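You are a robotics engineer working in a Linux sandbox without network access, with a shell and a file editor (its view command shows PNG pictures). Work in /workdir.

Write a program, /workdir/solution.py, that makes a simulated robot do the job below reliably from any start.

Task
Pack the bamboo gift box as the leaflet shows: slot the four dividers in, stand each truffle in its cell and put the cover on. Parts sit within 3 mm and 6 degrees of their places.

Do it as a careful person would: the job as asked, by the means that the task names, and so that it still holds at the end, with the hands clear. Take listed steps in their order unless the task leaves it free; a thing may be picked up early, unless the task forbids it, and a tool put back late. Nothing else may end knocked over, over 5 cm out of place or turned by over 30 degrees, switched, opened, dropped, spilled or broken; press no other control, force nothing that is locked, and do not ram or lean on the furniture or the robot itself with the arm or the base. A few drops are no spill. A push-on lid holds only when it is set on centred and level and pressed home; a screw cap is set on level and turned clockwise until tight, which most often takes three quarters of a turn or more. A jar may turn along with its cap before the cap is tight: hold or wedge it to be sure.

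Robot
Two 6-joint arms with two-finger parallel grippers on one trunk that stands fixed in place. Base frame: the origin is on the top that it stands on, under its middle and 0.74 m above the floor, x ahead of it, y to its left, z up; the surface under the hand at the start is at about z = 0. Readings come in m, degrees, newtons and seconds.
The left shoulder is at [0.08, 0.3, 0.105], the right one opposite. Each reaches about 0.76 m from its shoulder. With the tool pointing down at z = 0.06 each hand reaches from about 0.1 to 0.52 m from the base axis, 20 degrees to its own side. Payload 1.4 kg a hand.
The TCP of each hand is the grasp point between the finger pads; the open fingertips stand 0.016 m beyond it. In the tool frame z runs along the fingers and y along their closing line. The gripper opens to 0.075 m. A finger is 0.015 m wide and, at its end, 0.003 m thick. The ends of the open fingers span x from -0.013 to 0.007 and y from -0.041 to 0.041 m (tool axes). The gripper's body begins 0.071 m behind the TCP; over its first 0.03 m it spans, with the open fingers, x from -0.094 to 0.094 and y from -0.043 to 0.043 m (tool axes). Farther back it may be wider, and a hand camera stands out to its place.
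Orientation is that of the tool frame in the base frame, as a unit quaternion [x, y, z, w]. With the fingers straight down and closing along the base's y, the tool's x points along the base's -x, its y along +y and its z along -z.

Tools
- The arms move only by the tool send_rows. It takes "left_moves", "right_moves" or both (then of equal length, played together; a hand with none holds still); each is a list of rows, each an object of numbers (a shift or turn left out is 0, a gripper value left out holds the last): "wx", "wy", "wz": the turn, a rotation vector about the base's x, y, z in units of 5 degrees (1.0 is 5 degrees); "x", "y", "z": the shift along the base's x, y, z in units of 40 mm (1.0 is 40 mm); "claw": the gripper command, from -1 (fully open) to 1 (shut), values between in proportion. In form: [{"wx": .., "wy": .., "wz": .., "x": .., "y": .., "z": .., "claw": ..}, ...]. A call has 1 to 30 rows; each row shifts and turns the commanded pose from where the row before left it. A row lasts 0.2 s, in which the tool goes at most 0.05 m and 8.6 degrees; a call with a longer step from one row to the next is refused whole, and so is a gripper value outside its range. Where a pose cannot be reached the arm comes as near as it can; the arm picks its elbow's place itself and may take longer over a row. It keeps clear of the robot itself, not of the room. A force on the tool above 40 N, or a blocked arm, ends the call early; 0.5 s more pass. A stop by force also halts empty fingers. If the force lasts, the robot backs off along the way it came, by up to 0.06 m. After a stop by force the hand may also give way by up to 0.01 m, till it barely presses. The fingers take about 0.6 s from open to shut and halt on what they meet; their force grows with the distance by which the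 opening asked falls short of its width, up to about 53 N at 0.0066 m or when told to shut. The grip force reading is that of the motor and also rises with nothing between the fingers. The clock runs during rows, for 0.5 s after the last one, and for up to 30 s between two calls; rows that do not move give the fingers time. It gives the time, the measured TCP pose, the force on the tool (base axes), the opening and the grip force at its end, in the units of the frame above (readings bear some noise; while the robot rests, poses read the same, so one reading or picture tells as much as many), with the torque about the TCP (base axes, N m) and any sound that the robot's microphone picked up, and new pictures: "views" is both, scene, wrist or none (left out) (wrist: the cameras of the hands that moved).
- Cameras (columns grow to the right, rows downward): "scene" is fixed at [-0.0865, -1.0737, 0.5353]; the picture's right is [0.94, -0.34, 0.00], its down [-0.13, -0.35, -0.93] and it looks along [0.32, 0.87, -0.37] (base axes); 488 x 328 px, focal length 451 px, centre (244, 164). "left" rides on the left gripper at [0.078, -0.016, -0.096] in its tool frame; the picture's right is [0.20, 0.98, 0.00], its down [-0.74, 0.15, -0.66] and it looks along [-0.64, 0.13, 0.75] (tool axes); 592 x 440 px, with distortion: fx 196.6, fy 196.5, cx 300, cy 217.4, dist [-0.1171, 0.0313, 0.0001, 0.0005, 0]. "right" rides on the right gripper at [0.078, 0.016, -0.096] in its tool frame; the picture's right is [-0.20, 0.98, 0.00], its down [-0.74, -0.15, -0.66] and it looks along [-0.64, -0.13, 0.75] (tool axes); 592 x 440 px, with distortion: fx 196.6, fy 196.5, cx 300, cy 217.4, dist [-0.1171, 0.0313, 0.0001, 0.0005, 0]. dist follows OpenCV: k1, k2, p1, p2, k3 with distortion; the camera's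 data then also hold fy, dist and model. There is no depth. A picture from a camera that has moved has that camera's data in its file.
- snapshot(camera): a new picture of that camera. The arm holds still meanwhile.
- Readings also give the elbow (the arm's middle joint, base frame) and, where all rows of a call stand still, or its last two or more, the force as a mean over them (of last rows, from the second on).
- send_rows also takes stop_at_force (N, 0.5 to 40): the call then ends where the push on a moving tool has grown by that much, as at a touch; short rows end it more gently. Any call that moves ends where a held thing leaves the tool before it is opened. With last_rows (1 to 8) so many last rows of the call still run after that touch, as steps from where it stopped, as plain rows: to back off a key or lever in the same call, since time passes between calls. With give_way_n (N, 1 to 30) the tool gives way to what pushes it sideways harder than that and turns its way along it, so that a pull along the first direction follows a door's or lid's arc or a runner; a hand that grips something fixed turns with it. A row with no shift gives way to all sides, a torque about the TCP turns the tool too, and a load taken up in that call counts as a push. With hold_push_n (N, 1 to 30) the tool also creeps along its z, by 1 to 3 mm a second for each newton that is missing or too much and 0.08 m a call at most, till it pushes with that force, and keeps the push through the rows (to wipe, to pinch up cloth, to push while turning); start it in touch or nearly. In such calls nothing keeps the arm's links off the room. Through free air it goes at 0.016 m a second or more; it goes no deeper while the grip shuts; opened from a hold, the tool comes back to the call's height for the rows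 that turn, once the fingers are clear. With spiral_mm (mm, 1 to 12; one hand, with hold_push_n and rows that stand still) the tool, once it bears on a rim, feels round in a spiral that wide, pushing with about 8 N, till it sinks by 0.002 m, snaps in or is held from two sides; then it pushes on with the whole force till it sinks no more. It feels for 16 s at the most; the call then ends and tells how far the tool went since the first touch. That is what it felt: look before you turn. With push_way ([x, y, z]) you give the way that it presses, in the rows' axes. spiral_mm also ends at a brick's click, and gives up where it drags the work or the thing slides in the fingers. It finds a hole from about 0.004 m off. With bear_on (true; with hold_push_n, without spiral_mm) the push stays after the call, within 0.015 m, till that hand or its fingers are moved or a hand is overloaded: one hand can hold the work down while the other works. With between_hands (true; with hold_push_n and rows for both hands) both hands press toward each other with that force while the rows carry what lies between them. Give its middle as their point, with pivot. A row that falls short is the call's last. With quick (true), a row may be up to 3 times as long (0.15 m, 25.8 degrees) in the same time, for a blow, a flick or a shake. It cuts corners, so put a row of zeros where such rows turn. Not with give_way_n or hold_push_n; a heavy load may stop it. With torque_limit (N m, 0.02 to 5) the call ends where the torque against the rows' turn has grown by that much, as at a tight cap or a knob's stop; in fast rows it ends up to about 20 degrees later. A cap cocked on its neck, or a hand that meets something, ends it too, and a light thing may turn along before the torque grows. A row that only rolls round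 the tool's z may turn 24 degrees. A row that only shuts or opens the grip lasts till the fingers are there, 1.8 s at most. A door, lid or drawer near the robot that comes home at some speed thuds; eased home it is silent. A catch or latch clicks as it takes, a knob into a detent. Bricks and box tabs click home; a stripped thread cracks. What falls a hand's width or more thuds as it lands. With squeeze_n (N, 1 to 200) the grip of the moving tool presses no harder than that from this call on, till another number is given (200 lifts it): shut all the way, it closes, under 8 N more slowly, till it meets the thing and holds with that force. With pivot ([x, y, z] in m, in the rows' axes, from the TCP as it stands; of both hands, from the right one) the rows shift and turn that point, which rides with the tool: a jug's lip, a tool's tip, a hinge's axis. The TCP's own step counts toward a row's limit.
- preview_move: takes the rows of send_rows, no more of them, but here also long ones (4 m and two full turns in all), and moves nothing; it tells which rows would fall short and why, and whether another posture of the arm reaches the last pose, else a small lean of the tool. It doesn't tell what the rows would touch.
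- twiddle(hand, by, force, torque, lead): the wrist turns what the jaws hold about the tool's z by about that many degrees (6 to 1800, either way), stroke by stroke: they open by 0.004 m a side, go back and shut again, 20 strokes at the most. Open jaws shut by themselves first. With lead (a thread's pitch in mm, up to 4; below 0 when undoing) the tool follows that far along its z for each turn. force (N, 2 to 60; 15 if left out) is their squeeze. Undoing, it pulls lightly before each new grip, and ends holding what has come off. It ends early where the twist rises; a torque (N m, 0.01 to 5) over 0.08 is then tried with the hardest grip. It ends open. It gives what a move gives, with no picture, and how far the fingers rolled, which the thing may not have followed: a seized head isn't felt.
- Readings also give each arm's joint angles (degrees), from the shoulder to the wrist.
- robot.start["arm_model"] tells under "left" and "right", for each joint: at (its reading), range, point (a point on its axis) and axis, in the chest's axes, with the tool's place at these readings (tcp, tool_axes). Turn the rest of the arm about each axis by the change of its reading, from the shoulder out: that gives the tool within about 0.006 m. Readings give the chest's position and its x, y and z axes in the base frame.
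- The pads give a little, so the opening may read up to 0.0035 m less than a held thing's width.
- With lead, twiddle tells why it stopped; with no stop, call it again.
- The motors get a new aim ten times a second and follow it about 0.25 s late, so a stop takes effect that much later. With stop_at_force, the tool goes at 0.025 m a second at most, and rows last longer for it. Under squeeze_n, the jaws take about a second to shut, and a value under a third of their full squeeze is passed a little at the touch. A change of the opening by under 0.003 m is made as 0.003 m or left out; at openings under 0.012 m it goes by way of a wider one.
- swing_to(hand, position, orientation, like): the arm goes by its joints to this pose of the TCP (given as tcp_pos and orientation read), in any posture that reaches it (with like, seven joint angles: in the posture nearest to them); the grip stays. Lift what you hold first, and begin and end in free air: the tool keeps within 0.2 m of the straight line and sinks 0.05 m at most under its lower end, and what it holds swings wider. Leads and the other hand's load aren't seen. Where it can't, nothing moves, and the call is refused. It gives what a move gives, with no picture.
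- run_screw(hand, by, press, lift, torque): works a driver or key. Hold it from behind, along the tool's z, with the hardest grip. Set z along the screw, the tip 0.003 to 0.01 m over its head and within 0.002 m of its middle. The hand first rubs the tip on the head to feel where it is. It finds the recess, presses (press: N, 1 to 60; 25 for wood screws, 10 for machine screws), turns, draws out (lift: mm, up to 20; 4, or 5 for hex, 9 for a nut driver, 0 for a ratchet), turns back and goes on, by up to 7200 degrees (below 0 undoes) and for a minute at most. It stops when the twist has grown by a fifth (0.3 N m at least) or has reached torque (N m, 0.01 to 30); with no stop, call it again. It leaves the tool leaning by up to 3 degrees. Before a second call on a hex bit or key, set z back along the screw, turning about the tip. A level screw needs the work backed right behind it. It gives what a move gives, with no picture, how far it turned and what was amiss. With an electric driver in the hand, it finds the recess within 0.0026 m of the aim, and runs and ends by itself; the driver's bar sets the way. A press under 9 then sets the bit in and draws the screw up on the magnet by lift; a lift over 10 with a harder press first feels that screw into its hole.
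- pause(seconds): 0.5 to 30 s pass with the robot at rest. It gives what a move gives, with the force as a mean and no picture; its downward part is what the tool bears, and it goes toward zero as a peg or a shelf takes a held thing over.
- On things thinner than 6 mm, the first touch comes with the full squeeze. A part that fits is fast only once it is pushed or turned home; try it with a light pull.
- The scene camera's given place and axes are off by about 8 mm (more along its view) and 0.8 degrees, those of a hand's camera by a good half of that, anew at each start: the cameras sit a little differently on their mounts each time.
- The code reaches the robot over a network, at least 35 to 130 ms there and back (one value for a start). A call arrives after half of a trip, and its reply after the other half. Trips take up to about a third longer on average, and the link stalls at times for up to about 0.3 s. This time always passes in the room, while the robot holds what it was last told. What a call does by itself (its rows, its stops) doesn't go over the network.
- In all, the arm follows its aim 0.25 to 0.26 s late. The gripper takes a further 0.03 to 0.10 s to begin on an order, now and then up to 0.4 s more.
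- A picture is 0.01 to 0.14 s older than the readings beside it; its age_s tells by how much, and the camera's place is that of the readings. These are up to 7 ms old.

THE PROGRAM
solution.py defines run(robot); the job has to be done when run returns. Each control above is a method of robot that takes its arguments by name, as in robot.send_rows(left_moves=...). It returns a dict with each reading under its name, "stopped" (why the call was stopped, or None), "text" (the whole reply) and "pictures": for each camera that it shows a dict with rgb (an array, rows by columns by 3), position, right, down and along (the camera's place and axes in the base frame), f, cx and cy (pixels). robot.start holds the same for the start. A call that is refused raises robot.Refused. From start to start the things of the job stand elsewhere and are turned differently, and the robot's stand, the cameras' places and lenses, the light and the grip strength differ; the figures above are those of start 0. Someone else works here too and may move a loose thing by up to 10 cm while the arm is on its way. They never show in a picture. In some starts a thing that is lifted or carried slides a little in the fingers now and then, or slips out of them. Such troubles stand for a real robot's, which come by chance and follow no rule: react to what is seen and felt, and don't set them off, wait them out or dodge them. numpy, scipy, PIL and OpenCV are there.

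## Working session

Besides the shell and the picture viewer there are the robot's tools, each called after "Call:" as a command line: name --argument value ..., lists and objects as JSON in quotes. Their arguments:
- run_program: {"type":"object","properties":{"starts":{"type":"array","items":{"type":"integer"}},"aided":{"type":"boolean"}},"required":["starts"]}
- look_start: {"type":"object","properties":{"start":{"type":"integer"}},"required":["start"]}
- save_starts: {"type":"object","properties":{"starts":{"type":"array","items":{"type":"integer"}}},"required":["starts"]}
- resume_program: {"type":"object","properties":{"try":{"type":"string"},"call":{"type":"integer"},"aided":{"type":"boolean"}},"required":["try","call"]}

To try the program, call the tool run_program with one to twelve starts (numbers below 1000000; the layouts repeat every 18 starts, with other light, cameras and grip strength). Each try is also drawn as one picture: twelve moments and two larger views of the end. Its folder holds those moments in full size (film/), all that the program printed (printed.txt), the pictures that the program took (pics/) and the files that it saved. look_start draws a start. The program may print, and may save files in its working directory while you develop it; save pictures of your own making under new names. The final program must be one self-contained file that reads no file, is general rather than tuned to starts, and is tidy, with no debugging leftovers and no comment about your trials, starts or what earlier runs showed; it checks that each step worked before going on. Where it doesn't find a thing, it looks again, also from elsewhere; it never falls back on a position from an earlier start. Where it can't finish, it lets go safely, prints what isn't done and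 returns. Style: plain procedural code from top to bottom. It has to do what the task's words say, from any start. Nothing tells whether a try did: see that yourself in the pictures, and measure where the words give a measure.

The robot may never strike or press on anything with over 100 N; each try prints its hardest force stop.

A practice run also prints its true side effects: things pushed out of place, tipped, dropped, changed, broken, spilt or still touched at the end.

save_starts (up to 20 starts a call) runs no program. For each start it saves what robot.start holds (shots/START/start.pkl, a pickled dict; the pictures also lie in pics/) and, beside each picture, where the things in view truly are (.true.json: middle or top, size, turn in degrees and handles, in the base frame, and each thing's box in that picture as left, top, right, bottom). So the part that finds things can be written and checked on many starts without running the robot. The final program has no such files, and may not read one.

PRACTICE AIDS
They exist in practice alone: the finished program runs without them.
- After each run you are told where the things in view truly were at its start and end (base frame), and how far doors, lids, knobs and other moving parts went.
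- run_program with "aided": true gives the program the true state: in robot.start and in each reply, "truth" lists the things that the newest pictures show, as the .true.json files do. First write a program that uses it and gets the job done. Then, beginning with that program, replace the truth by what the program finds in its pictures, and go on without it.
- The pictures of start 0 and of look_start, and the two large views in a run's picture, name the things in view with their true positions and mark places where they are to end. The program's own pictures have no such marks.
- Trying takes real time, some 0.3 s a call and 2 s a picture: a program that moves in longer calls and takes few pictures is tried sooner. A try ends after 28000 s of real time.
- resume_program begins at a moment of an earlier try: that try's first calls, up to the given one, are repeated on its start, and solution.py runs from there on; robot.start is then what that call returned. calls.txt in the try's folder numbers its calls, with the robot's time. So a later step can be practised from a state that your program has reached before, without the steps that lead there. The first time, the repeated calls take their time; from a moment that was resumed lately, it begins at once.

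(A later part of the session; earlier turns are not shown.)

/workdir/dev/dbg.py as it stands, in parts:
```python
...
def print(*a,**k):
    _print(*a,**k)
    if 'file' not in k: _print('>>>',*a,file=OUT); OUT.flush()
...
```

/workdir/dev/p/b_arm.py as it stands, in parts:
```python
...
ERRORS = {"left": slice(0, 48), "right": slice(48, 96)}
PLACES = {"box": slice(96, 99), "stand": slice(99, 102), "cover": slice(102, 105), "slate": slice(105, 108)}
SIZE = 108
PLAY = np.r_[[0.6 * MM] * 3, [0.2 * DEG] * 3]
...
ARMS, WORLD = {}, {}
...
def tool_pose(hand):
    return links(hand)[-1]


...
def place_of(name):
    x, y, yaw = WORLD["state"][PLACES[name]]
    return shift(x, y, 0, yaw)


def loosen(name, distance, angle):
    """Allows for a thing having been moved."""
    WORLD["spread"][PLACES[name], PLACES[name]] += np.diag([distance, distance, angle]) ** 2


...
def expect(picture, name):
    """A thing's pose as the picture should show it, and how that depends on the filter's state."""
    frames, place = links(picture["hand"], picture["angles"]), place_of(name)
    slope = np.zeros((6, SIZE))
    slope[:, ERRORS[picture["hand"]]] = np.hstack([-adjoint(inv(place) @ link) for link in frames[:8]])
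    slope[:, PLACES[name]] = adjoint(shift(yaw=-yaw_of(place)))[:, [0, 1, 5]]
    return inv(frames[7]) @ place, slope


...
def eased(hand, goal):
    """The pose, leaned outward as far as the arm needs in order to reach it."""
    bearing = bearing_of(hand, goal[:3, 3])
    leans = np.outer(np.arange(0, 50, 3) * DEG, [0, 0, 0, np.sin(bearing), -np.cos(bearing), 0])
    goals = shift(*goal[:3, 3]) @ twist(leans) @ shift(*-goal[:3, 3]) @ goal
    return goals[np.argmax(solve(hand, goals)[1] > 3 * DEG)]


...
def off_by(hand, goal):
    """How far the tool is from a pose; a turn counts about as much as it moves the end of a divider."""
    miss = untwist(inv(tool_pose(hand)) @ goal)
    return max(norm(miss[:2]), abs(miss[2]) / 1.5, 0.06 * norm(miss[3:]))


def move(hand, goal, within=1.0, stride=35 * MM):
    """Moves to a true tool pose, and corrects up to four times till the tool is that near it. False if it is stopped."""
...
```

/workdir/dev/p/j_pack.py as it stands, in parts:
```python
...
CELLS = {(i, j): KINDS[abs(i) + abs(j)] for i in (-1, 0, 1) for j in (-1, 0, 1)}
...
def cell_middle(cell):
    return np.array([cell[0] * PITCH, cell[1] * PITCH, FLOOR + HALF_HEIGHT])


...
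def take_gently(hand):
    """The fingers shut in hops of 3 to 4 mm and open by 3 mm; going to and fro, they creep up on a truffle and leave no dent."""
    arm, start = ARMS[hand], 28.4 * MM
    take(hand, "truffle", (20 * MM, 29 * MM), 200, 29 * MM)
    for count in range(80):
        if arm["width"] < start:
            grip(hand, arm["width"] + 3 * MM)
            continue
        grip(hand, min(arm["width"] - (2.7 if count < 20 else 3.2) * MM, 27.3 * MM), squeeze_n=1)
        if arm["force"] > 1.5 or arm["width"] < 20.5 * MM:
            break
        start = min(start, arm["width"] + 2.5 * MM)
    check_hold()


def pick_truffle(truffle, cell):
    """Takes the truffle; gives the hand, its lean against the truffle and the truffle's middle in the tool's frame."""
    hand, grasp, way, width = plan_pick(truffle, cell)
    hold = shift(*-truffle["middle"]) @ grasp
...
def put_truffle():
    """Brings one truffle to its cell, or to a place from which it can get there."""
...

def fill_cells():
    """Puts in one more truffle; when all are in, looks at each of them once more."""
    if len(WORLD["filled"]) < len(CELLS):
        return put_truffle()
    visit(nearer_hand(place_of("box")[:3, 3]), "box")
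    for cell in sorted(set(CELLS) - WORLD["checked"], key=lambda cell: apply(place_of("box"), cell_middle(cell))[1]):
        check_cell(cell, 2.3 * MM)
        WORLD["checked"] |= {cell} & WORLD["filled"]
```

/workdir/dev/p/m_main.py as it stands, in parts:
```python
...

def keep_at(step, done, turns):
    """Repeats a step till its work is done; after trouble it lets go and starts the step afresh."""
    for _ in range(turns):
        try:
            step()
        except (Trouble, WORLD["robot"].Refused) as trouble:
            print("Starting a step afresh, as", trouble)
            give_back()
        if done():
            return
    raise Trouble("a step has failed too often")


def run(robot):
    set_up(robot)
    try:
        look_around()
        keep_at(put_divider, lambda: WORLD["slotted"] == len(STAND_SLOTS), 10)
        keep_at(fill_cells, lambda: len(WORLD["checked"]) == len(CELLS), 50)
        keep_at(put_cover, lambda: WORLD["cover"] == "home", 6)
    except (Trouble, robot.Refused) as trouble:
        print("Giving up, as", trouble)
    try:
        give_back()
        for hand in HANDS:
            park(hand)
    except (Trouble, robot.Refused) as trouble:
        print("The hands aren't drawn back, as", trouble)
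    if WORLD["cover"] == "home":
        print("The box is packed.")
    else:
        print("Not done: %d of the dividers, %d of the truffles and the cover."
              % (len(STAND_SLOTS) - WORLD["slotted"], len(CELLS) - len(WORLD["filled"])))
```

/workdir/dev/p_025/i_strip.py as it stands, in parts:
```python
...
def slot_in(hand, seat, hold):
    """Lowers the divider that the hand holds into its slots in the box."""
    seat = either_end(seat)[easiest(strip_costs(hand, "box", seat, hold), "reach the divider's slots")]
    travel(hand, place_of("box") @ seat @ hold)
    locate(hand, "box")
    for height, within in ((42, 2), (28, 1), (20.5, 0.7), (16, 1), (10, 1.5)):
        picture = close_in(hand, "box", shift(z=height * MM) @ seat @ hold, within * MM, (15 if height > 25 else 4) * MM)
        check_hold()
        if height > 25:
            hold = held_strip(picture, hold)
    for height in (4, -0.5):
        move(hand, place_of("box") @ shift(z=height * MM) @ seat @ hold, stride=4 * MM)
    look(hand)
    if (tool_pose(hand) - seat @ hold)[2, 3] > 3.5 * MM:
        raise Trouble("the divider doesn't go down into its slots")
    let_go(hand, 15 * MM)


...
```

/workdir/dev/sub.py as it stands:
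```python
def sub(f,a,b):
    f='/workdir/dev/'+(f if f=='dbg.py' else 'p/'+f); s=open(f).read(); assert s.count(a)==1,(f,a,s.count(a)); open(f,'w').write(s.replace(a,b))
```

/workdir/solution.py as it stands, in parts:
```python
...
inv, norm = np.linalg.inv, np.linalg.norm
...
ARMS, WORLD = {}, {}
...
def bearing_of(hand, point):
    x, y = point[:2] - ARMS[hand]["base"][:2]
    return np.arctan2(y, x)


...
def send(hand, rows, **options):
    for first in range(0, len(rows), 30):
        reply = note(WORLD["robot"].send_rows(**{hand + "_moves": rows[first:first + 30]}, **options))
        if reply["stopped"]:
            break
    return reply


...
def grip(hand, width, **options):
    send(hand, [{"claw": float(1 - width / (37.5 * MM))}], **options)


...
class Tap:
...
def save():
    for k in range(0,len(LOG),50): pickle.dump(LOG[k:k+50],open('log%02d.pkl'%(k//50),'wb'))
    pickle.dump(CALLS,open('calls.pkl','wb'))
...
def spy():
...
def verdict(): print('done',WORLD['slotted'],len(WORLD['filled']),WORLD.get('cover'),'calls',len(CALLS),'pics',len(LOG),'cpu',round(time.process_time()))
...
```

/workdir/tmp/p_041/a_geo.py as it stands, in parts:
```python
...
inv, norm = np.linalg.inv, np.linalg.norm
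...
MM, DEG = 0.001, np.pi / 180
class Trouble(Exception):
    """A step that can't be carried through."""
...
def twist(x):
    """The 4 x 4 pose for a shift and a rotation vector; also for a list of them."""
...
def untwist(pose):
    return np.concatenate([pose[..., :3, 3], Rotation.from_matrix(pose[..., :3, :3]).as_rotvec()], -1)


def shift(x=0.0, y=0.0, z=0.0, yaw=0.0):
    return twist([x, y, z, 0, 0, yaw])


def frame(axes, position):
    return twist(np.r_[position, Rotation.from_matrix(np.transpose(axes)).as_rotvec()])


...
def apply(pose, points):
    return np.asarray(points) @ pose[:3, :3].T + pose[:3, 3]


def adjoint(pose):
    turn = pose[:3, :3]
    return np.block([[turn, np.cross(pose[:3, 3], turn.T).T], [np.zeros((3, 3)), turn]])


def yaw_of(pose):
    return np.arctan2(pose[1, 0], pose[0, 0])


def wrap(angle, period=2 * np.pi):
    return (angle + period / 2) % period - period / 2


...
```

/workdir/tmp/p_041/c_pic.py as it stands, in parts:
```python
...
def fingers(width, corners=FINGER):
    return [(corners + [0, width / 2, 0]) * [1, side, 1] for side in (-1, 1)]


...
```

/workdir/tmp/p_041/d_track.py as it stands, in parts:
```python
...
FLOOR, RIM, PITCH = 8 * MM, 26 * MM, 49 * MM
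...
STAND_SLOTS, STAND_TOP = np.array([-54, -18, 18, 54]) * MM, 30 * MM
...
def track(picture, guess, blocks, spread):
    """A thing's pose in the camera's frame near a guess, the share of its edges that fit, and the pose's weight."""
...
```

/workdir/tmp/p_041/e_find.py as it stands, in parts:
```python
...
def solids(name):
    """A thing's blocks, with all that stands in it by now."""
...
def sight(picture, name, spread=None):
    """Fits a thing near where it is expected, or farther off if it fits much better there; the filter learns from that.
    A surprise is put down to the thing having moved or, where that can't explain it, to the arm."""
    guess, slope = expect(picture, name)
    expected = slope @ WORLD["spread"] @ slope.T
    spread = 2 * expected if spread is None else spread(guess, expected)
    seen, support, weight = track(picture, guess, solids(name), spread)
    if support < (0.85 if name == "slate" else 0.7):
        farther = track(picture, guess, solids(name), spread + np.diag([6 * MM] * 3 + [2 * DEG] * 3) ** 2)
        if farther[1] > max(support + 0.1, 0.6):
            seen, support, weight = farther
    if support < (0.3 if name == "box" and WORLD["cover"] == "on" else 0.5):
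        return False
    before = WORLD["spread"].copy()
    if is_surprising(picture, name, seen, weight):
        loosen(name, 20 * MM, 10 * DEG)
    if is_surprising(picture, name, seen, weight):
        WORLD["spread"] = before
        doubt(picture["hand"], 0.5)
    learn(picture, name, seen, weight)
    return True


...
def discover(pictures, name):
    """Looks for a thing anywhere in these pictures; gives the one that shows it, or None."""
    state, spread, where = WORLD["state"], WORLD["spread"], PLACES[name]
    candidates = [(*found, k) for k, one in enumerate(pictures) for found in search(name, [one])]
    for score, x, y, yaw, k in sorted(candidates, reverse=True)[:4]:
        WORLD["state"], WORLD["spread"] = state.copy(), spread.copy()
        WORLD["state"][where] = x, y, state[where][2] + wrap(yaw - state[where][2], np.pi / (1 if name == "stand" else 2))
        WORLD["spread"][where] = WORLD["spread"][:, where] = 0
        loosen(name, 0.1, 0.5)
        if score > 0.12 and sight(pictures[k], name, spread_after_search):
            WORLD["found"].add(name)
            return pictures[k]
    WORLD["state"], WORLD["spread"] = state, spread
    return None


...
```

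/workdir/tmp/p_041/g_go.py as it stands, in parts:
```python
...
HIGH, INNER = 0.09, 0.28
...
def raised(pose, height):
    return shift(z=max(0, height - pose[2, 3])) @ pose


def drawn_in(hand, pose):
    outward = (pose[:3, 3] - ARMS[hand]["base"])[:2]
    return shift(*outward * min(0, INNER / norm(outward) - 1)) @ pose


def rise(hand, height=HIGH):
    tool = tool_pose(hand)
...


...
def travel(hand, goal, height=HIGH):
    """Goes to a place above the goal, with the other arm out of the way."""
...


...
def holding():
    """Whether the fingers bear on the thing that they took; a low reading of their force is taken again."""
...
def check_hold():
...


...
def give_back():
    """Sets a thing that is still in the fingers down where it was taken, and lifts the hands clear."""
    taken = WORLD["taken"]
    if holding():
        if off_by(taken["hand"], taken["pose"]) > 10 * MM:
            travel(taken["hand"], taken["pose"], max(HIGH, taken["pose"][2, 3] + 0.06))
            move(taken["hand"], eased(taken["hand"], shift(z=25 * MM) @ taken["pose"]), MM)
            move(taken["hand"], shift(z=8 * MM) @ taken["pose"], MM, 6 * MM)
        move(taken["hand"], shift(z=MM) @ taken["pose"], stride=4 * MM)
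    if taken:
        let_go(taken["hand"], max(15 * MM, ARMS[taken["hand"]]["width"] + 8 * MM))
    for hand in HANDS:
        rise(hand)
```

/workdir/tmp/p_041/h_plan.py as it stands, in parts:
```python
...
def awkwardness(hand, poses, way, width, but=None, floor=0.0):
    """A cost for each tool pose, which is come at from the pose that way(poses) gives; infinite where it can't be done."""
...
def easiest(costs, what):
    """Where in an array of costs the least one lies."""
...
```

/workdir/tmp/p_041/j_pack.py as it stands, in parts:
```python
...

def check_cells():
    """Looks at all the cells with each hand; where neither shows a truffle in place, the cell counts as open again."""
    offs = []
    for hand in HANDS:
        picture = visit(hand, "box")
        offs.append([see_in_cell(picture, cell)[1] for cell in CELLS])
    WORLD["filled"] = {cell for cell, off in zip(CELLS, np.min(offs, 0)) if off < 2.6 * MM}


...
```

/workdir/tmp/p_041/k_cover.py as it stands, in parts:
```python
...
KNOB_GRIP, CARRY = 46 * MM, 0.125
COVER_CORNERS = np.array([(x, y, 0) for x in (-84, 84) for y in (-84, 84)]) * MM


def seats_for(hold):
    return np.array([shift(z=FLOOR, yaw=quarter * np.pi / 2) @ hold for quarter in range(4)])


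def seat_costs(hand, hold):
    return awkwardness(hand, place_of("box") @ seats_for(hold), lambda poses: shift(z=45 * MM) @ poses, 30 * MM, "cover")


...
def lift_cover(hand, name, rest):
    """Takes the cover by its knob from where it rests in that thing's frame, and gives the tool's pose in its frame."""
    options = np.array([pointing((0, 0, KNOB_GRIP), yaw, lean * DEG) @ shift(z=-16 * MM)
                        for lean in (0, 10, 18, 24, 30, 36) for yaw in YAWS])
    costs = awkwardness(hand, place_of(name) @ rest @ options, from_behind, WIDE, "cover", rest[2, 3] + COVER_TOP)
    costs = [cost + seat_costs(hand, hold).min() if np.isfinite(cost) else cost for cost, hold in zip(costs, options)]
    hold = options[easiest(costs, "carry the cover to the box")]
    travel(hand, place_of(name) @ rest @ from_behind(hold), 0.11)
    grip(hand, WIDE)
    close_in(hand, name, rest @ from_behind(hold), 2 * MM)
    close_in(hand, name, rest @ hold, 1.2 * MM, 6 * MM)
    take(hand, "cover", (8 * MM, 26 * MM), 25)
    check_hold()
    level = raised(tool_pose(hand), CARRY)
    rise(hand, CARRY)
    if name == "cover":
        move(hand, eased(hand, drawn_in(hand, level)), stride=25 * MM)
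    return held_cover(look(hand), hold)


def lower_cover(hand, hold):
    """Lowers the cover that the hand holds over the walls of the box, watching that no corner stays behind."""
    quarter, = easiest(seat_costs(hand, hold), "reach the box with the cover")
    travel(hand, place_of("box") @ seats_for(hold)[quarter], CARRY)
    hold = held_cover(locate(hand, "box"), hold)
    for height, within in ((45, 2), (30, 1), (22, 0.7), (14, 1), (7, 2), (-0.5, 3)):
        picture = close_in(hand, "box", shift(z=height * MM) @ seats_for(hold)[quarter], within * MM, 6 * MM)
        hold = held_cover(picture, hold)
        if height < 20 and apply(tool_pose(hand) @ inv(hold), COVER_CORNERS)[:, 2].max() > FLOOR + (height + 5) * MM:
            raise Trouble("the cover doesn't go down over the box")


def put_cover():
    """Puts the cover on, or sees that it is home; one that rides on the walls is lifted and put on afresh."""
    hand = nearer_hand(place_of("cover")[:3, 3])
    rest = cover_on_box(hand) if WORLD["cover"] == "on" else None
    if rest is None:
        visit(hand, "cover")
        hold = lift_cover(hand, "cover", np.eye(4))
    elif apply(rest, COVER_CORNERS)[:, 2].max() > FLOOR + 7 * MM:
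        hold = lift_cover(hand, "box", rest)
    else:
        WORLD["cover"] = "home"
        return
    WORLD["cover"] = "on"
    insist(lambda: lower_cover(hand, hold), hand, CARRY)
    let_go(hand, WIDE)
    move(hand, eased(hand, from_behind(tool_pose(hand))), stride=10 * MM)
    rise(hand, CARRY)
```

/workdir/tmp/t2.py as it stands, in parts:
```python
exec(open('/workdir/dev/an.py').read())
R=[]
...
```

```bash
cd /workdir; cat > tmp/t10.py <<'EOF'
import re,glob,sys,numpy as np
for f in sorted(sum([glob.glob(f'runs/{r}_*/trace.txt') for r in sys.argv[1:]],[])):
    L=open(f).read().split('\n')
    k=[i for i,l in enumerate(L) if 'lift_cover' in l]
    if not k: continue
    d={}
    for l in L[k[-1]:]:
        m=re.match(r'\s+track n26 pic(\d+) sup ([\d.]+) innov \[(.*)\]',l)
        if m: d.setdefault(m[1],[]).append((float(m[2]),np.array(m[3].split(),float)))
    s=[v[0][0] for v in d.values()]; g=[(v[1][0]-v[0][0],v[1][1]-v[0][1]) for v in d.values() if len(v)>1]
    b=max(g,key=lambda x:x[0]) if g else None
    c=[float(m[1]) for l in L[k[-1]:] for m in [re.match(r'\s+track n4 pic\d+ sup ([\d.]+)',l)] if m]
    print(f[5:17],'box sup',min(s),np.median(s).round(2),'last',s[-1],'gain',None if b is None else (round(b[0],2),b[1].round(1)),'cover',min(c),c[-1],[l.strip()[13:] for l in L if 'cover_on_box' in l][-1:])
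EOF
python tmp/t10.py 039 040 041 043
```

```text
039_start0/t box sup 0.43 0.59 last 0.5 gain None cover 0.7 0.83 ['[-0.6  0.5  6.8 -0.  -0.8 -0.3]']
039_start1/t box sup 0.44 0.56 last 0.44 gain None cover 0.69 0.9 ['[ 0.2  1.3  6.1 -0.1 -0.1 -0.2]']
039_start2/t box sup 0.46 0.54 last 0.47 gain None cover 0.7 0.83 ['[ 0.5 -0.3  6.5  0.2  0.2 -0.2]']
039_start5/t box sup 0.48 0.58 last 0.48 gain None cover 0.66 0.88 ['[ 0.3 -0.8  6.2  0.1  0.3 -0. ]']
040_start10/ box sup 0.48 0.56 last 0.48 gain None cover 0.68 0.87 ['[ 0.4 -0.   6.9  0.   0.5 -0.2]']
040_start11/ box sup 0.45 0.52 last 0.45 gain None cover 0.75 0.77 ['[-0.9 -0.4  6.8  0.  -1.  -0.3]']
040_start6/t box sup 0.41 0.54 last 0.41 gain None cover 0.65 0.65 ['[-1.2  0.3  6.  -0.2  0.1  0. ]']
040_start7/t box sup 0.42 0.5 last 0.45 gain None cover 0.75 0.84 ['[-0.7 -1.   7.  -0.1 -0.7 -0.2]']
040_start8/t box sup 0.54 0.6 last 0.54 gain None cover 0.61 0.65 ['[-1.3 -0.1  7.  -0.6 -1.4 -0.7]']
041_start12/ box sup 0.43 0.57 last 0.43 gain (0.0, array([-0.1,  0.1,  0.1,  0. ,  0. ,  0. ])) cover 0.75 0.87 ['[-0.8 -0.2  6.  -0.  -0.1 -0.1]']
041_start13/ box sup 0.44 0.59 last 0.49 gain (0.01, array([ 0. , -0.1,  0. , -0.1, -0.1, -0.1])) cover 0.72 0.86 ['[-1.4  0.3  7.1 -0.1 -1.2 -0.3]']
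041_start14/ box sup 0.39 0.54 last 0.39 gain (0.0, array([ 0. ,  0. ,  0. , -0.2,  0. ,  0. ])) cover 0.74 0.81 ['[ 0.4 -0.6  6.   0.2 -0.1  0. ]']
041_start15/ box sup 0.42 0.54 last 0.42 gain (0.05, array([ 0.1, -0.2, -0.3, -0.4, -0.3,  0.1])) cover 0.71 0.85 ['[ 1.   0.1  6.7 -0.2  0.4 -0.1]']
041_start16/ box sup 0.45 0.58 last 0.45 gain (0.01, array([ 0.1,  0. ,  0. ,  0.1, -0.2,  0. ])) cover 0.72 0.8 ['[-1.2  0.1  6.7 -0.1 -0.5 -0.5]']
041_start17/ box sup 0.42 0.56 last 0.42 gain (0.0, array([ 0. ,  0. ,  0.1,  0. ,  0.1, -0.1])) cover 0.69 0.74 ['[-0.5  0.5  5.8 -0.   0.1 -0.2]']
043_start25/ box sup 0.0 0.26 last 0.3 gain (0.18, array([ 1.2, -0.8, -1. , -2.8, -1.6, -0.4])) cover 0.7 0.7 ['[ 0.9 -1.5  5.6 -2.8 -1.3  0.5]']
043_start27/ box sup 0.44 0.6 last 0.5 gain (0.01, array([ 0.1, -0.1, -0.1, -0.1, -0.1,  0. ])) cover 0.58 0.8 ['[-1.8  0.8  7.5 -0.1 -1.7 -0.4]']
043_start30/ box sup 0.41 0.58 last 0.41 gain (0.01, array([ 0. , -0.1,  0. , -0.1,  0. ,  0. ])) cover 0.74 0.89 ['[ 0.9 -0.7  6.  -0.1 -0.   0.1]']
043_start9/t box sup 0.46 0.54 last 0.46 gain (0.01, array([ 0. ,  0. ,  0. , -0.2,  0. , -0. ])) cover 0.63 0.66 ['[-2.7 -1.8 10.7  0.2  1.5  0.1]']
```

```bash
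cd /workdir/dev; cat > /tmp/ed.py <<'EOF'
from sub import sub
sub('b_arm.py', '''PLACES = {"box": slice(96, 99), "stand": slice(99, 102), "cover": slice(102, 105), "slate": slice(105, 108)}
SIZE = 108''', '''PLACES = {"box": slice(96, 102), "stand": slice(102, 108), "cover": slice(108, 114), "slate": slice(114, 120)}
SIZE = 120''')
sub('b_arm.py', '''    x, y, yaw = WORLD["state"][PLACES[name]]
    return shift(x, y, 0, yaw)
''', '''    *rest, yaw = WORLD["state"][PLACES[name]]
    return twist(rest + [0]) @ shift(yaw=yaw)
''')
sub('b_arm.py', '''    """Allows for a thing having been moved."""
    WORLD["spread"][PLACES[name], PLACES[name]] += np.diag([distance, distance, angle]) ** 2
''', '''    """Allows for a thing having been moved. All lie flat on the table, but for a cover that has slipped from the fingers."""
    height, tilt = np.minimum((distance, angle), (12 * MM, 5 * DEG)) * (name == "cover" and WORLD["cover"] != "off")
    WORLD["spread"][PLACES[name], PLACES[name]] += np.diag([distance, distance, height, tilt, tilt, angle]) ** 2
''')
sub('b_arm.py', '''adjoint(shift(yaw=-yaw_of(place)))[:, [0, 1, 5]]''', '''adjoint(inv(place) @ shift(*place[:3, 3]))''')
sub('e_find.py', '''x, y, state[where][2] + wrap(yaw - state[where][2], np.pi / (1 if name == "stand" else 2))''',
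 '''x, y, 0, 0, 0, state[where][5] + wrap(yaw - state[where][5], np.pi / (1 if name == "stand" else 2))''')
sub('e_find.py', '''    seen, support, weight = track(picture, guess, solids(name), spread)
    if support < (0.85''', '''    seen, support, weight = track(picture, guess, solids(name), spread)
    enough = 0.3 if name == "box" and WORLD["cover"] == "on" else 0.5
    if support < (0.85''')
sub('e_find.py', '''        if farther[1] > max(support + 0.1, 0.6):
            seen, support, weight = farther
    if support < (0.3 if name == "box" and WORLD["cover"] == "on" else 0.5):
''', '''        if farther[1] > max(support, enough) + 0.1:
            seen, support, weight = farther
    if support < enough:
''')
EOF
PYTHONPATH=. python /tmp/ed.py; cat an.py; sed -n 1,30p ../runs/043_start25/calls.txt | cut -c1-100 | head -5; cat e9.py e10.py e7.py | head -70
```

```text
import sys,pickle,glob; sys.path.insert(0,'/workdir/dev')
from mont import mont
import numpy as np
np.set_printoptions(precision=1, suppress=True, linewidth=200)
for f in sorted(glob.glob('/workdir/dev/p/[a-y]_*.py')): exec(compile(open(f).read(),f,'exec'))
def log(run): return [e for f in sorted(glob.glob(glob.glob(f'/workdir/runs/{run}*')[0]+'/log*.pkl')) for e in pickle.load(open(f,'rb'))]
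def show(x):
    x=np.asarray(x); x=untwist(x) if x.ndim==2 else x
    return np.r_[x[:3]*1e3,x[3:]/DEG].round(1)
def crop(im,uv,r):
    u,v=np.round(uv).astype(int); return cv2.copyMakeBorder(im,200,200,200,200,0)[max(v+200-r,0):v+200+r,max(u+200-r,0):u+200+r]
class Pic(dict):
    def __missing__(s,k):
        if k=='rgb':
            im=cv2.imdecode(np.frombuffer(s['png'],np.uint8),1); return np.vstack([im,np.zeros((440-len(im),)+im.shape[1:],np.uint8)])
        if k=='image':
            if len(Pic.live)>20: Pic.live.pop(0).pop('image',None)
            m=s.get('mask'); prepare(s); Pic.live.append(s)
            if m is not None: s['mask']=m
            return s['image']
        if k=='mask': mask_hand(s); return s['mask']
        raise KeyError(k)
Pic.live=[]
def pad(x): return np.r_[x,np.zeros(SIZE-len(x))]
def load(run):
    """set the library up on a recorded run; returns the log with pictures in the library's form"""
    C=pickle.load(open(glob.glob(f'/workdir/runs/{run}*/calls.pkl')[0],'rb'))
    class R: start=C[0][2]
    set_up(R); L=log(run)
    for e in L:
        if 'pic' in e: e['pic']=Pic(e['pic'],hand=e['hand'],angles=e['angles'],width=e['width']); e['state']=pad(e['state'])
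    return L
def masked(p,sc=1):
    im=(255*(p['rgb']/255.)**.7).astype(np.uint8); m=p['mask'].astype(np.uint8); im[m!=cv2.erode(m,np.ones((3,3)))]=(0,255,0); return im
def scatter(x,y,c=None,W=240,H=200,xr=None,yr=None,t=''):
    im=np.full((H,W,3),255,np.uint8); xr=xr or (min(x),max(x)); yr=yr or (min(y),max(y))
    f=lambda a,b:(int((a-xr[0])/(xr[1]-xr[0])*(W-10)+5),int(H-5-(b-yr[0])/(yr[1]-yr[0])*(H-10)))
    cv2.line(im,f(xr[0],0),f(xr[1],0),(150,)*3); cv2.line(im,f(0,yr[0]),f(0,yr[1]),(150,)*3); im[0]=im[:,0]=0
    for i,(a,b) in enumerate(zip(x,y)): k=i/len(x) if c is None else c[i]; cv2.circle(im,f(a,b),2,(int(255*k),0,int(255*(1-k))),-1)
    cv2.putText(im,t+' y%.2f..%.2f'%yr,(30,12),0,.4,(0,0,0)); return im
def restore(e):
    WORLD.update(e['world']); WORLD['state']=e['state']; ARMS[e['hand']]['eye']=e['eye']; WORLD['found']={'box','slate','stand','cover'}; p=e['pic']
    for name in ("box", "slate"):
        if shown(p, name) > 0.35:
            loosen(name, 0.3 * MM, 0.1 * DEG); sight(p, name)
    return p
def overlay(p,near,rs):
    patch=patch_at(p,near); im=cv2.resize(np.clip(patch['colours']**.6*220,0,255).astype(np.uint8),None,fx=2,fy=2)
    for r,c in zip(rs,((0,255,0),(255,0,0),(0,0,255))):
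        if r:
            for q in list(contour(patch,r['middle'],r['axis'])[0])+[in_patch(patch,r['middle']+DOT*r['axis'])]: cv2.circle(im,tuple((q*2+.5).round().astype(int).tolist()),1,c,-1)
    return im
def draw(im,p,pose,name,c):
    b=np.array(solids(name)); px=visible_edges(p,pose,b,outline(b))[1]
    for q in px: cv2.circle(im,tuple(q.round().astype(int).tolist()),0,c,-1)
def restore0(e):
    WORLD.update(e['world']); WORLD['state']=e['state']; ARMS[e['hand']]['eye']=e['eye']; WORLD['found']={'box','slate','stand','cover'}; return e['pic']
1 2.6 s send_rows
2 4.1 s send_rows
3 4.2 s snapshot
4 5.8 s send_rows
5 7.8 s send_rows
def run(robot):
    set_up(Tap(robot)); spy()
    try:
        look_around(); keep_at(put_cover, lambda: WORLD["cover"]=="home", 3)
        for hand in HANDS: park(hand)
    except Trouble as e: say('GAVE UP',e)
    finally: save()
    verdict()
import numpy as np
def run(robot):
    h='right'; S={}; rng=np.random.default_rng(1)
    def g(w,**k):
        r=robot.send_rows(**{h+'_moves':[{"claw":1-w/37.5}]},**k); S['w'],S['f']=r[h+'_grip_width']*1e3,r[h+'_gripper_force']
    out=[]; s=1
    for i in range(150):
        g(33+rng.random()*3)
        if i%4==3: robot.send_rows(**{h+'_moves':[{"y":s*(0.1 if i>3 else 0.05)}]}); s=-s
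        g(29,squeeze_n=200); limit=28.4
        for n in range(40):
            if S['w']<limit: g(S['w']+3)
            else:
                g(S['w']-2.7,squeeze_n=1)
                if S['f']>1.5 or S['w']<22: break
                limit=min(limit,S['w']+2.5)
        out.append('%.1f/%.1f/%d'%(S['w'],S['f'],n+1))
        if S['w']<22: break
    print(len(out),*out); g(41)
def run(robot):
    set_up(robot); h='right'; R=[]
    move(h,pointing((.3,-.3,.09),0))
    def prev(goal):
        here=links(h,ARMS[h]['aim'],False)[-1]
        (end,),(m,)=solve(h,goal)
        if m<0: return 'x'
        p=way_to(h,ARMS[h]['angles'],end,.035)[[-1]]
        t=robot.preview_move(right_moves=rows_along(np.concatenate([[here],p])))['text']
        return '.' if 'every' in t else 'o' if 'another' in t else '#'
    for P in[(.142,-.293),(.142,-.23),(.075,-.068)]:
      for z in(.027,.06,.09):
        for lean in(-33,-25,-15,0,15):
            print(P,z,'%3d'%lean,''.join(prev(pointing((*P,z),yaw*DEG,lean*DEG)) for yaw in range(-120,166,15)))
    print(move(h,pointing((.142,-.293,.07),0))['text'][:400])
    print(tool_pose(h)[:3,3],links(h,ARMS[h]['aim'],False)[-1][:3,3])
    print(send(h,[{'z':.5}])['text'][:300]); print(tool_pose(h)[:3,3])
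```

```bash
cd /workdir/dev; cat > /tmp/ed.py <<'EOF'
from sub import sub
sub('k_cover.py', '''def seats_for(hold):
    return np.array([shift(z=FLOOR, yaw=quarter * np.pi / 2) @ hold for quarter in range(4)])


def seat_costs(hand, hold):
    return awkwardness(hand, place_of("box") @ seats_for(hold), lambda poses: shift(z=45 * MM) @ poses, 30 * MM, "cover")
''', '''def cover_costs(hand, place, hold):
    """The cost of setting the cover down at a place, for each quarter turn."""
    return awkwardness(hand, place @ QUARTERS @ hold, lambda poses: shift(z=45 * MM) @ poses, 30 * MM, "cover")
''')
sub('k_cover.py', '''for y in (-84, 84)]) * MM
''', '''for y in (-84, 84)]) * MM
QUARTERS = np.array([shift(yaw=quarter * np.pi / 2) for quarter in range(4)])
''')
sub('k_cover.py', '''    """Takes the cover by its knob from where it rests in that thing's frame, and gives the tool's pose in its frame."""
''', '''    """Takes the cover by its knob from where it rests in that thing's frame, and gives the tool's pose in its frame.
    After trouble it goes back to the place where it first stood."""
    first, seat = WORLD.setdefault("cover_place", place_of("cover")), place_of("box") @ shift(z=FLOOR)
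''')
sub('k_cover.py', '''    costs = [cost + seat_costs(hand, hold).min() if np.isfinite(cost) else cost for cost, hold in zip(costs, options)]
''', '''    for k in np.flatnonzero(np.isfinite(costs)):
        costs[k] += cover_costs(hand, seat, options[k]).min()
        costs[k] += WORLD["cover"] != "off" and min(cover_costs(hand, first, options[k]).min(), 20)
''')
sub('k_cover.py', '''    check_hold()
    level = raised(tool_pose(hand), CARRY)
    rise(hand, CARRY)
''', '''    check_hold()
    WORLD["cover"], WORLD["state"][PLACES["cover"]] = "lifted", untwist(first)
    WORLD["taken"]["pose"] = first @ QUARTERS[cover_costs(hand, first, hold).argmin()] @ hold
    level = raised(tool_pose(hand), CARRY)
    rise(hand, CARRY)
''')
sub('k_cover.py', '''    quarter, = easiest(seat_costs(hand, hold), "reach the box with the cover")
    travel(hand, place_of("box") @ seats_for(hold)[quarter], CARRY)
''', '''    seat = shift(z=FLOOR)
    seat = seat @ QUARTERS[easiest(cover_costs(hand, place_of("box") @ seat, hold), "reach the box with the cover")]
    travel(hand, place_of("box") @ seat @ hold, CARRY)
    check_hold()
''')
sub('k_cover.py', '''shift(z=height * MM) @ seats_for(hold)[quarter], within''', '''shift(z=height * MM) @ seat @ hold, within''')
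sub('k_cover.py', '''    """Puts the cover on, or sees that it is home; one that rides on the walls is lifted and put on afresh."""
''', '''    """Puts the cover on, or sees that it is home. One that rides on the walls is lifted and put on afresh;
    one that has fallen across the truffles is taken off, so that they can be looked at again."""
''')
sub('k_cover.py', '''        hold = lift_cover(hand, "cover", np.eye(4))
    elif apply(rest, COVER_CORNERS)[:, 2].max() > FLOOR + 7 * MM:
''', '''        truffles = apply(inv(place_of("cover")) @ place_of("box"), [cell_middle(cell) for cell in CELLS])
        if np.abs(truffles[:, :2]).max(1).min() < 0.11:
            lift_cover(hand, "cover", np.eye(4))
            WORLD["checked"].clear()
            raise Trouble("the cover has fallen across the truffles")
        hold = lift_cover(hand, "cover", np.eye(4))
    elif apply(rest, COVER_CORNERS)[:, 2].max() > FLOOR + 9 * MM:
''')
sub('g_go.py', '''    """Sets a thing that is still in the fingers down where it was taken, and lifts the hands clear."""
    taken = WORLD["taken"]
    if holding():
        if off_by(taken["hand"], taken["pose"]) > 10 * MM:
            travel(taken["hand"], taken["pose"], max(HIGH, taken["pose"][2, 3] + 0.06))
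            move(taken["hand"], eased(taken["hand"], shift(z=25 * MM) @ taken["pose"]), MM)
            move(taken["hand"], shift(z=8 * MM) @ taken["pose"], MM, 6 * MM)
        move(taken["hand"], shift(z=MM) @ taken["pose"], stride=4 * MM)
''', '''    """Sets a thing that is still in the fingers down where it came from, and lifts the hands clear."""
    taken = WORLD["taken"]
    if holding():
        hand, pose = taken["hand"], taken["pose"]
        if off_by(hand, pose) > 10 * MM:
            for stop in (drawn_in(hand, pose), pose):
                travel(hand, stop, max(HIGH, pose[2, 3] + 0.06))
            move(hand, eased(hand, shift(z=25 * MM) @ pose), MM)
            move(hand, shift(z=8 * MM) @ pose, MM, 6 * MM)
        move(hand, shift(z=MM) @ pose, stride=4 * MM)
''')
sub('j_pack.py', '''def fill_cells():
    """Puts in one more truffle; when all are in, looks at each of them once more."""
    if len(WORLD["filled"]) < len(CELLS):
        return put_truffle()
''', '''def check_cells():
    """When all the truffles are in, looks at each of them once more."""
''')
sub('m_main.py', '''def keep_at(step, done, turns):
    """Repeats a step till its work is done; after trouble it lets go and starts the step afresh."""
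    for _ in range(turns):
        try:
            step()
        except (Trouble, WORLD["robot"].Refused) as trouble:
            print("Starting a step afresh, as", trouble)
            give_back()
        if done():
            return
    raise Trouble("a step has failed too often")
''', '''def next_step():
    if WORLD["slotted"] < len(STAND_SLOTS):
        return put_divider
    if len(WORLD["filled"]) < len(CELLS):
        return put_truffle
    return check_cells if len(WORLD["checked"]) < len(CELLS) else put_cover


def pack():
    """Takes the steps in their order; after trouble it lets go and starts the step afresh."""
    turns_left = {put_divider: 10, put_truffle: 45, check_cells: 12, put_cover: 8}
    while WORLD["cover"] != "home":
        step = next_step()
        if not turns_left[step]:
            raise Trouble("a step has failed too often")
        turns_left[step] -= 1
        try:
            step()
        except (Trouble, WORLD["robot"].Refused) as trouble:
            print("Starting a step afresh, as", trouble)
            give_back()
''')
sub('m_main.py', '''        keep_at(put_divider, lambda: WORLD["slotted"] == len(STAND_SLOTS), 10)
        keep_at(fill_cells, lambda: len(WORLD["checked"]) == len(CELLS), 50)
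        keep_at(put_cover, lambda: WORLD["cover"] == "home", 6)
''', '''        pack()
''')
EOF
PYTHONPATH=. python /tmp/ed.py
python - <<'EOF'
import re
s=open('/workdir/dev/an.py').read()
s=s.replace("def pad(x): return np.r_[x,np.zeros(SIZE-len(x))]","""OLD=list(range(96))+[96+6*k+j for k in range(4) for j in (0,1,5)]
def pad(x):
    if len(x)==SIZE: return x
    y=np.zeros((SIZE,)*x.ndim); y[np.ix_(*[OLD[:len(x)]]*x.ndim)]=x; return y""").replace("e['state']=pad(e['state'])","e['state']=pad(e['state']); e['world']['spread']=pad(e['world']['spread'])")
open('/workdir/dev/an.py','w').write(s)
EOF
grep -l resume *.py; cat e5.py | head -30; cd ..; for s in 25 27 30; do grep -n -A2 "in_cell" runs/043_start$s/trace.txt | tail -4 | cut -c1-150; done
```

```text
def best_of(hand,name,options):
    margins=np.minimum(*[solve(hand,[shift(z=z)@place_of(name)@o for o in options])[1] for z in(0,.03)])
    return options[int(np.argmax(margins))]
def run(robot):
    set_up(Tap(robot)); spy()
    slots=[0,1,2,3]
    SOLIDS.update(box=list(BOX),stand=STAND+[strip_block(y,STAND_TOP-STRIP_HEIGHT) for y in STAND_SLOTS],cover=COVER)
    try:
        P={}
        for h in HANDS:
            P[h]=survey(h); find_fingertips(P[h]); say(h,'eye',show(ARMS[h]['eye']@inv(ARMS[h]['mount'])),study(P[h],'box'),show(place_of('box')))
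        for n in('stand','cover'): say(n,study(P['left'],n),show(place_of(n)))
        say('leaflet',np.array(search('leaflet',P['left']+P['right'])[0])*[100,1e3,1e3,57])
        h='left'
        slots.sort(key=lambda k:apply(place_of('stand'),[0,STAND_SLOTS[k],0])[0])
        for i,k in enumerate(list(slots)):
            visit(h,'stand')
            hold=[shift(0,STAND_SLOTS[k],STAND_TOP,a)@pointing([-.005,0,.004],0) for a in(0,np.pi)]
            g=best_of(h,'stand',hold)
            travel(h,place_of('stand')@g); grip(h,.022)
            close_in(h,'stand',shift(z=.022)@g,.0015); close_in(h,'stand',g,.001)
            say('grip',grip(h,0)); p=look(h); held=inv(tool_pose(h))@place_of('stand')@shift(0,STAND_SLOTS[k],STAND_TOP); say('held',show(inv(pointing([0,0,0],0))@held))
            slots.remove(k); SOLIDS['stand']=STAND+[strip_block(STAND_SLOTS[j],STAND_TOP-STRIP_HEIGHT) for j in slots]
            rise(h); look(h)
            y=(i%2-.5)*PITCH; seat=shift(yaw=i//2*np.pi/2)@shift(0,y,RIM)
            g=best_of(h,'box',[seat@shift(yaw=a)@pointing([-.005,0,.004],0) for a in(0,np.pi)])
            travel(h,place_of('box')@g); locate(h,'box')
            for z,w in((.04,.002),(.027,.001),(.0205,.0007)): close_in(h,'box',shift(z=z)@g,w)
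            for z in(.013,.006,0): move(h,place_of('box')@shift(z=z)@g,stride=.004); locate(h,'box')
            grip(h,.016); look(h); SOLIDS['box']+=turned([strip_block(y,FLOOR)],[i//2]); rise(h); loosen('box',.002,.02); locate(h,'box')
764:   see_in_cell dark pic177 [176.3 198.8  22. ] d[-0.8 -0.2  0. ] tilt 0 s1.97
765:   in_cell (-1, 1) pic177 off 0.8 [-0.8 -0.3  0. ] true [ 0.2 -0.8  0. ] tilt 0
766-t831.0 c702 swing left x1 to [189.8 185.5  99.4] miss [ 0.4  0.  -0.3 -0.  -0.1  0. ] F[-0.2, -0.4, 0.1] w30.8/0.0  
767-t833.8 c703 swing left x1 to [332.  366.2 125. ] miss [1.6 0.3 0.2 0.2 0.2 0.1] F[-4.2, -0.9, -2.2] w30.8/0.0  
935:   see_in_cell dark pic226 [405.4 174.4  22. ] d[1.  0.3 0. ] tilt 0 s1.81
936:   in_cell (1, 1) pic226 off 1.1 [1.1 0.2 0. ] true [ 1.4 -0.2 -0. ] tilt 0
937-t1002.1 c889 swing left x1 to [435.9 487.3 125. ] miss [-0.2  4.5 -0.4 -0.1  0.3  0.5] F[7.1, 2.4, 2.2] w30.6/0.0  
938-   track n4 pic227 sup 0.98 innov [-2.3  1.9 -0.1  0.1  0.2  0.3]
813:   see_in_cell dark pic195 [273.3 131.   22. ] d[ 0.6 -1.5  0. ] tilt 0 s1.96
814:   in_cell (1, 1) pic195 off 1.6 [ 0.3 -1.6  0. ] true [ 0.1 -1.1  0. ] tilt 0
815-t936.0 c765 swing left x1 to [475.4 362.1 125. ] miss [11.9 -5.9  0.5  0.3  3.7 -0.3] F[-8.9, -1.4, -3.5] w31.3/0.1  
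816-   track n4 pic196 sup 0.94 innov [ 4.6 -6.9  2.1 -0.4 -0.5 -0.1]
```

```bash
cd /workdir/dev; cat > inj.py <<'EOF'
def inject(robot, what):
    G=globals(); rng=np.random.default_rng(int(robot.start['pictures']['left']['rgb'].sum())); N={}
    def jolt(name):
        a=rng.random()*6.28; d=rng.uniform(.02,.1); t=rng.uniform(-20,20)
        WORLD['state'][PLACES[name]]+=[d*np.cos(a),d*np.sin(a),0,0,0,t*DEG]; print('INJECT jolt',name,round(d*1e3),round(t))
    def drop_at(hand,point,z):
        hold=tool_pose(hand); goal=shift(*point[:2],z,bearing_of(hand,point)-bearing_of(hand,hold[:3,3]))@shift(*-hold[:3,3])@hold
        travel(hand,goal,z); w=ARMS[hand]['width']; grip(hand,.045); send(hand,[{'x':0.0}]*3); grip(hand,0 if z>.1 else .019); print('INJECT drop',(point[:2]*1e3).round())
    def before(name,acts):
        f=G[name]
        def g(*a,**k):
            N[name]=N.get(name,0)+1
            if N[name] in acts: acts[N[name]](*a)
            return f(*a,**k)
        G[name]=g
    def toward(name,d):
        p=place_of(name)[:3,3]; v=WORLD['cover_place'][:3,3]-p; return p+v/norm(v)*d
    if 'jolt' in what:
        before('lift_strip',{2:lambda *a:jolt('stand')})
        before('slot_in',{3:lambda *a:jolt('box')})
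        before('lift_cover',{1:lambda *a:(WORLD.setdefault('cover_place',place_of('cover')),jolt('cover'))})
    acts={}
    if 'jolt' in what: acts[3]=lambda *a:jolt('box')
    if 'truffle' in what:
        for k in (1,6): acts[k]=lambda hand,*a:drop_at(hand,place_of('box')[:3,3]+rng.uniform(-.085,.085,3),.09)
    before('set_in_cell',acts)
    acts={}
    if 'cover' in what: acts={1:lambda hand,*a:drop_at(hand,toward('stand',rng.uniform(.06,.14)),CARRY),2:lambda hand,*a:drop_at(hand,toward('box',rng.uniform(.03,.14)),CARRY)}
    elif 'jolt' in what: acts={1:lambda *a:jolt('box')}
    before('lower_cover',acts)
run0=run
def run(robot):
    spy(); inject(robot,WHAT)
    try: run0(Tap(robot))
    finally: save()
    verdict()
EOF
echo "WHAT=('jolt','cover')" > what.py; ./mk dbg inj what; python -c "import ast;ast.parse(open('/workdir/solution.py').read())"; cd ..; timeout 500 python tmp/la.py 043_start30 | tail -20
```

```text
043_start30 left dz,tilt mean [0.7 0.4] max [3.3 0.7] right dz,tilt mean [1.  0.3] max [2.1 0.3] n 22 minsup 0.57 slate 10s
```

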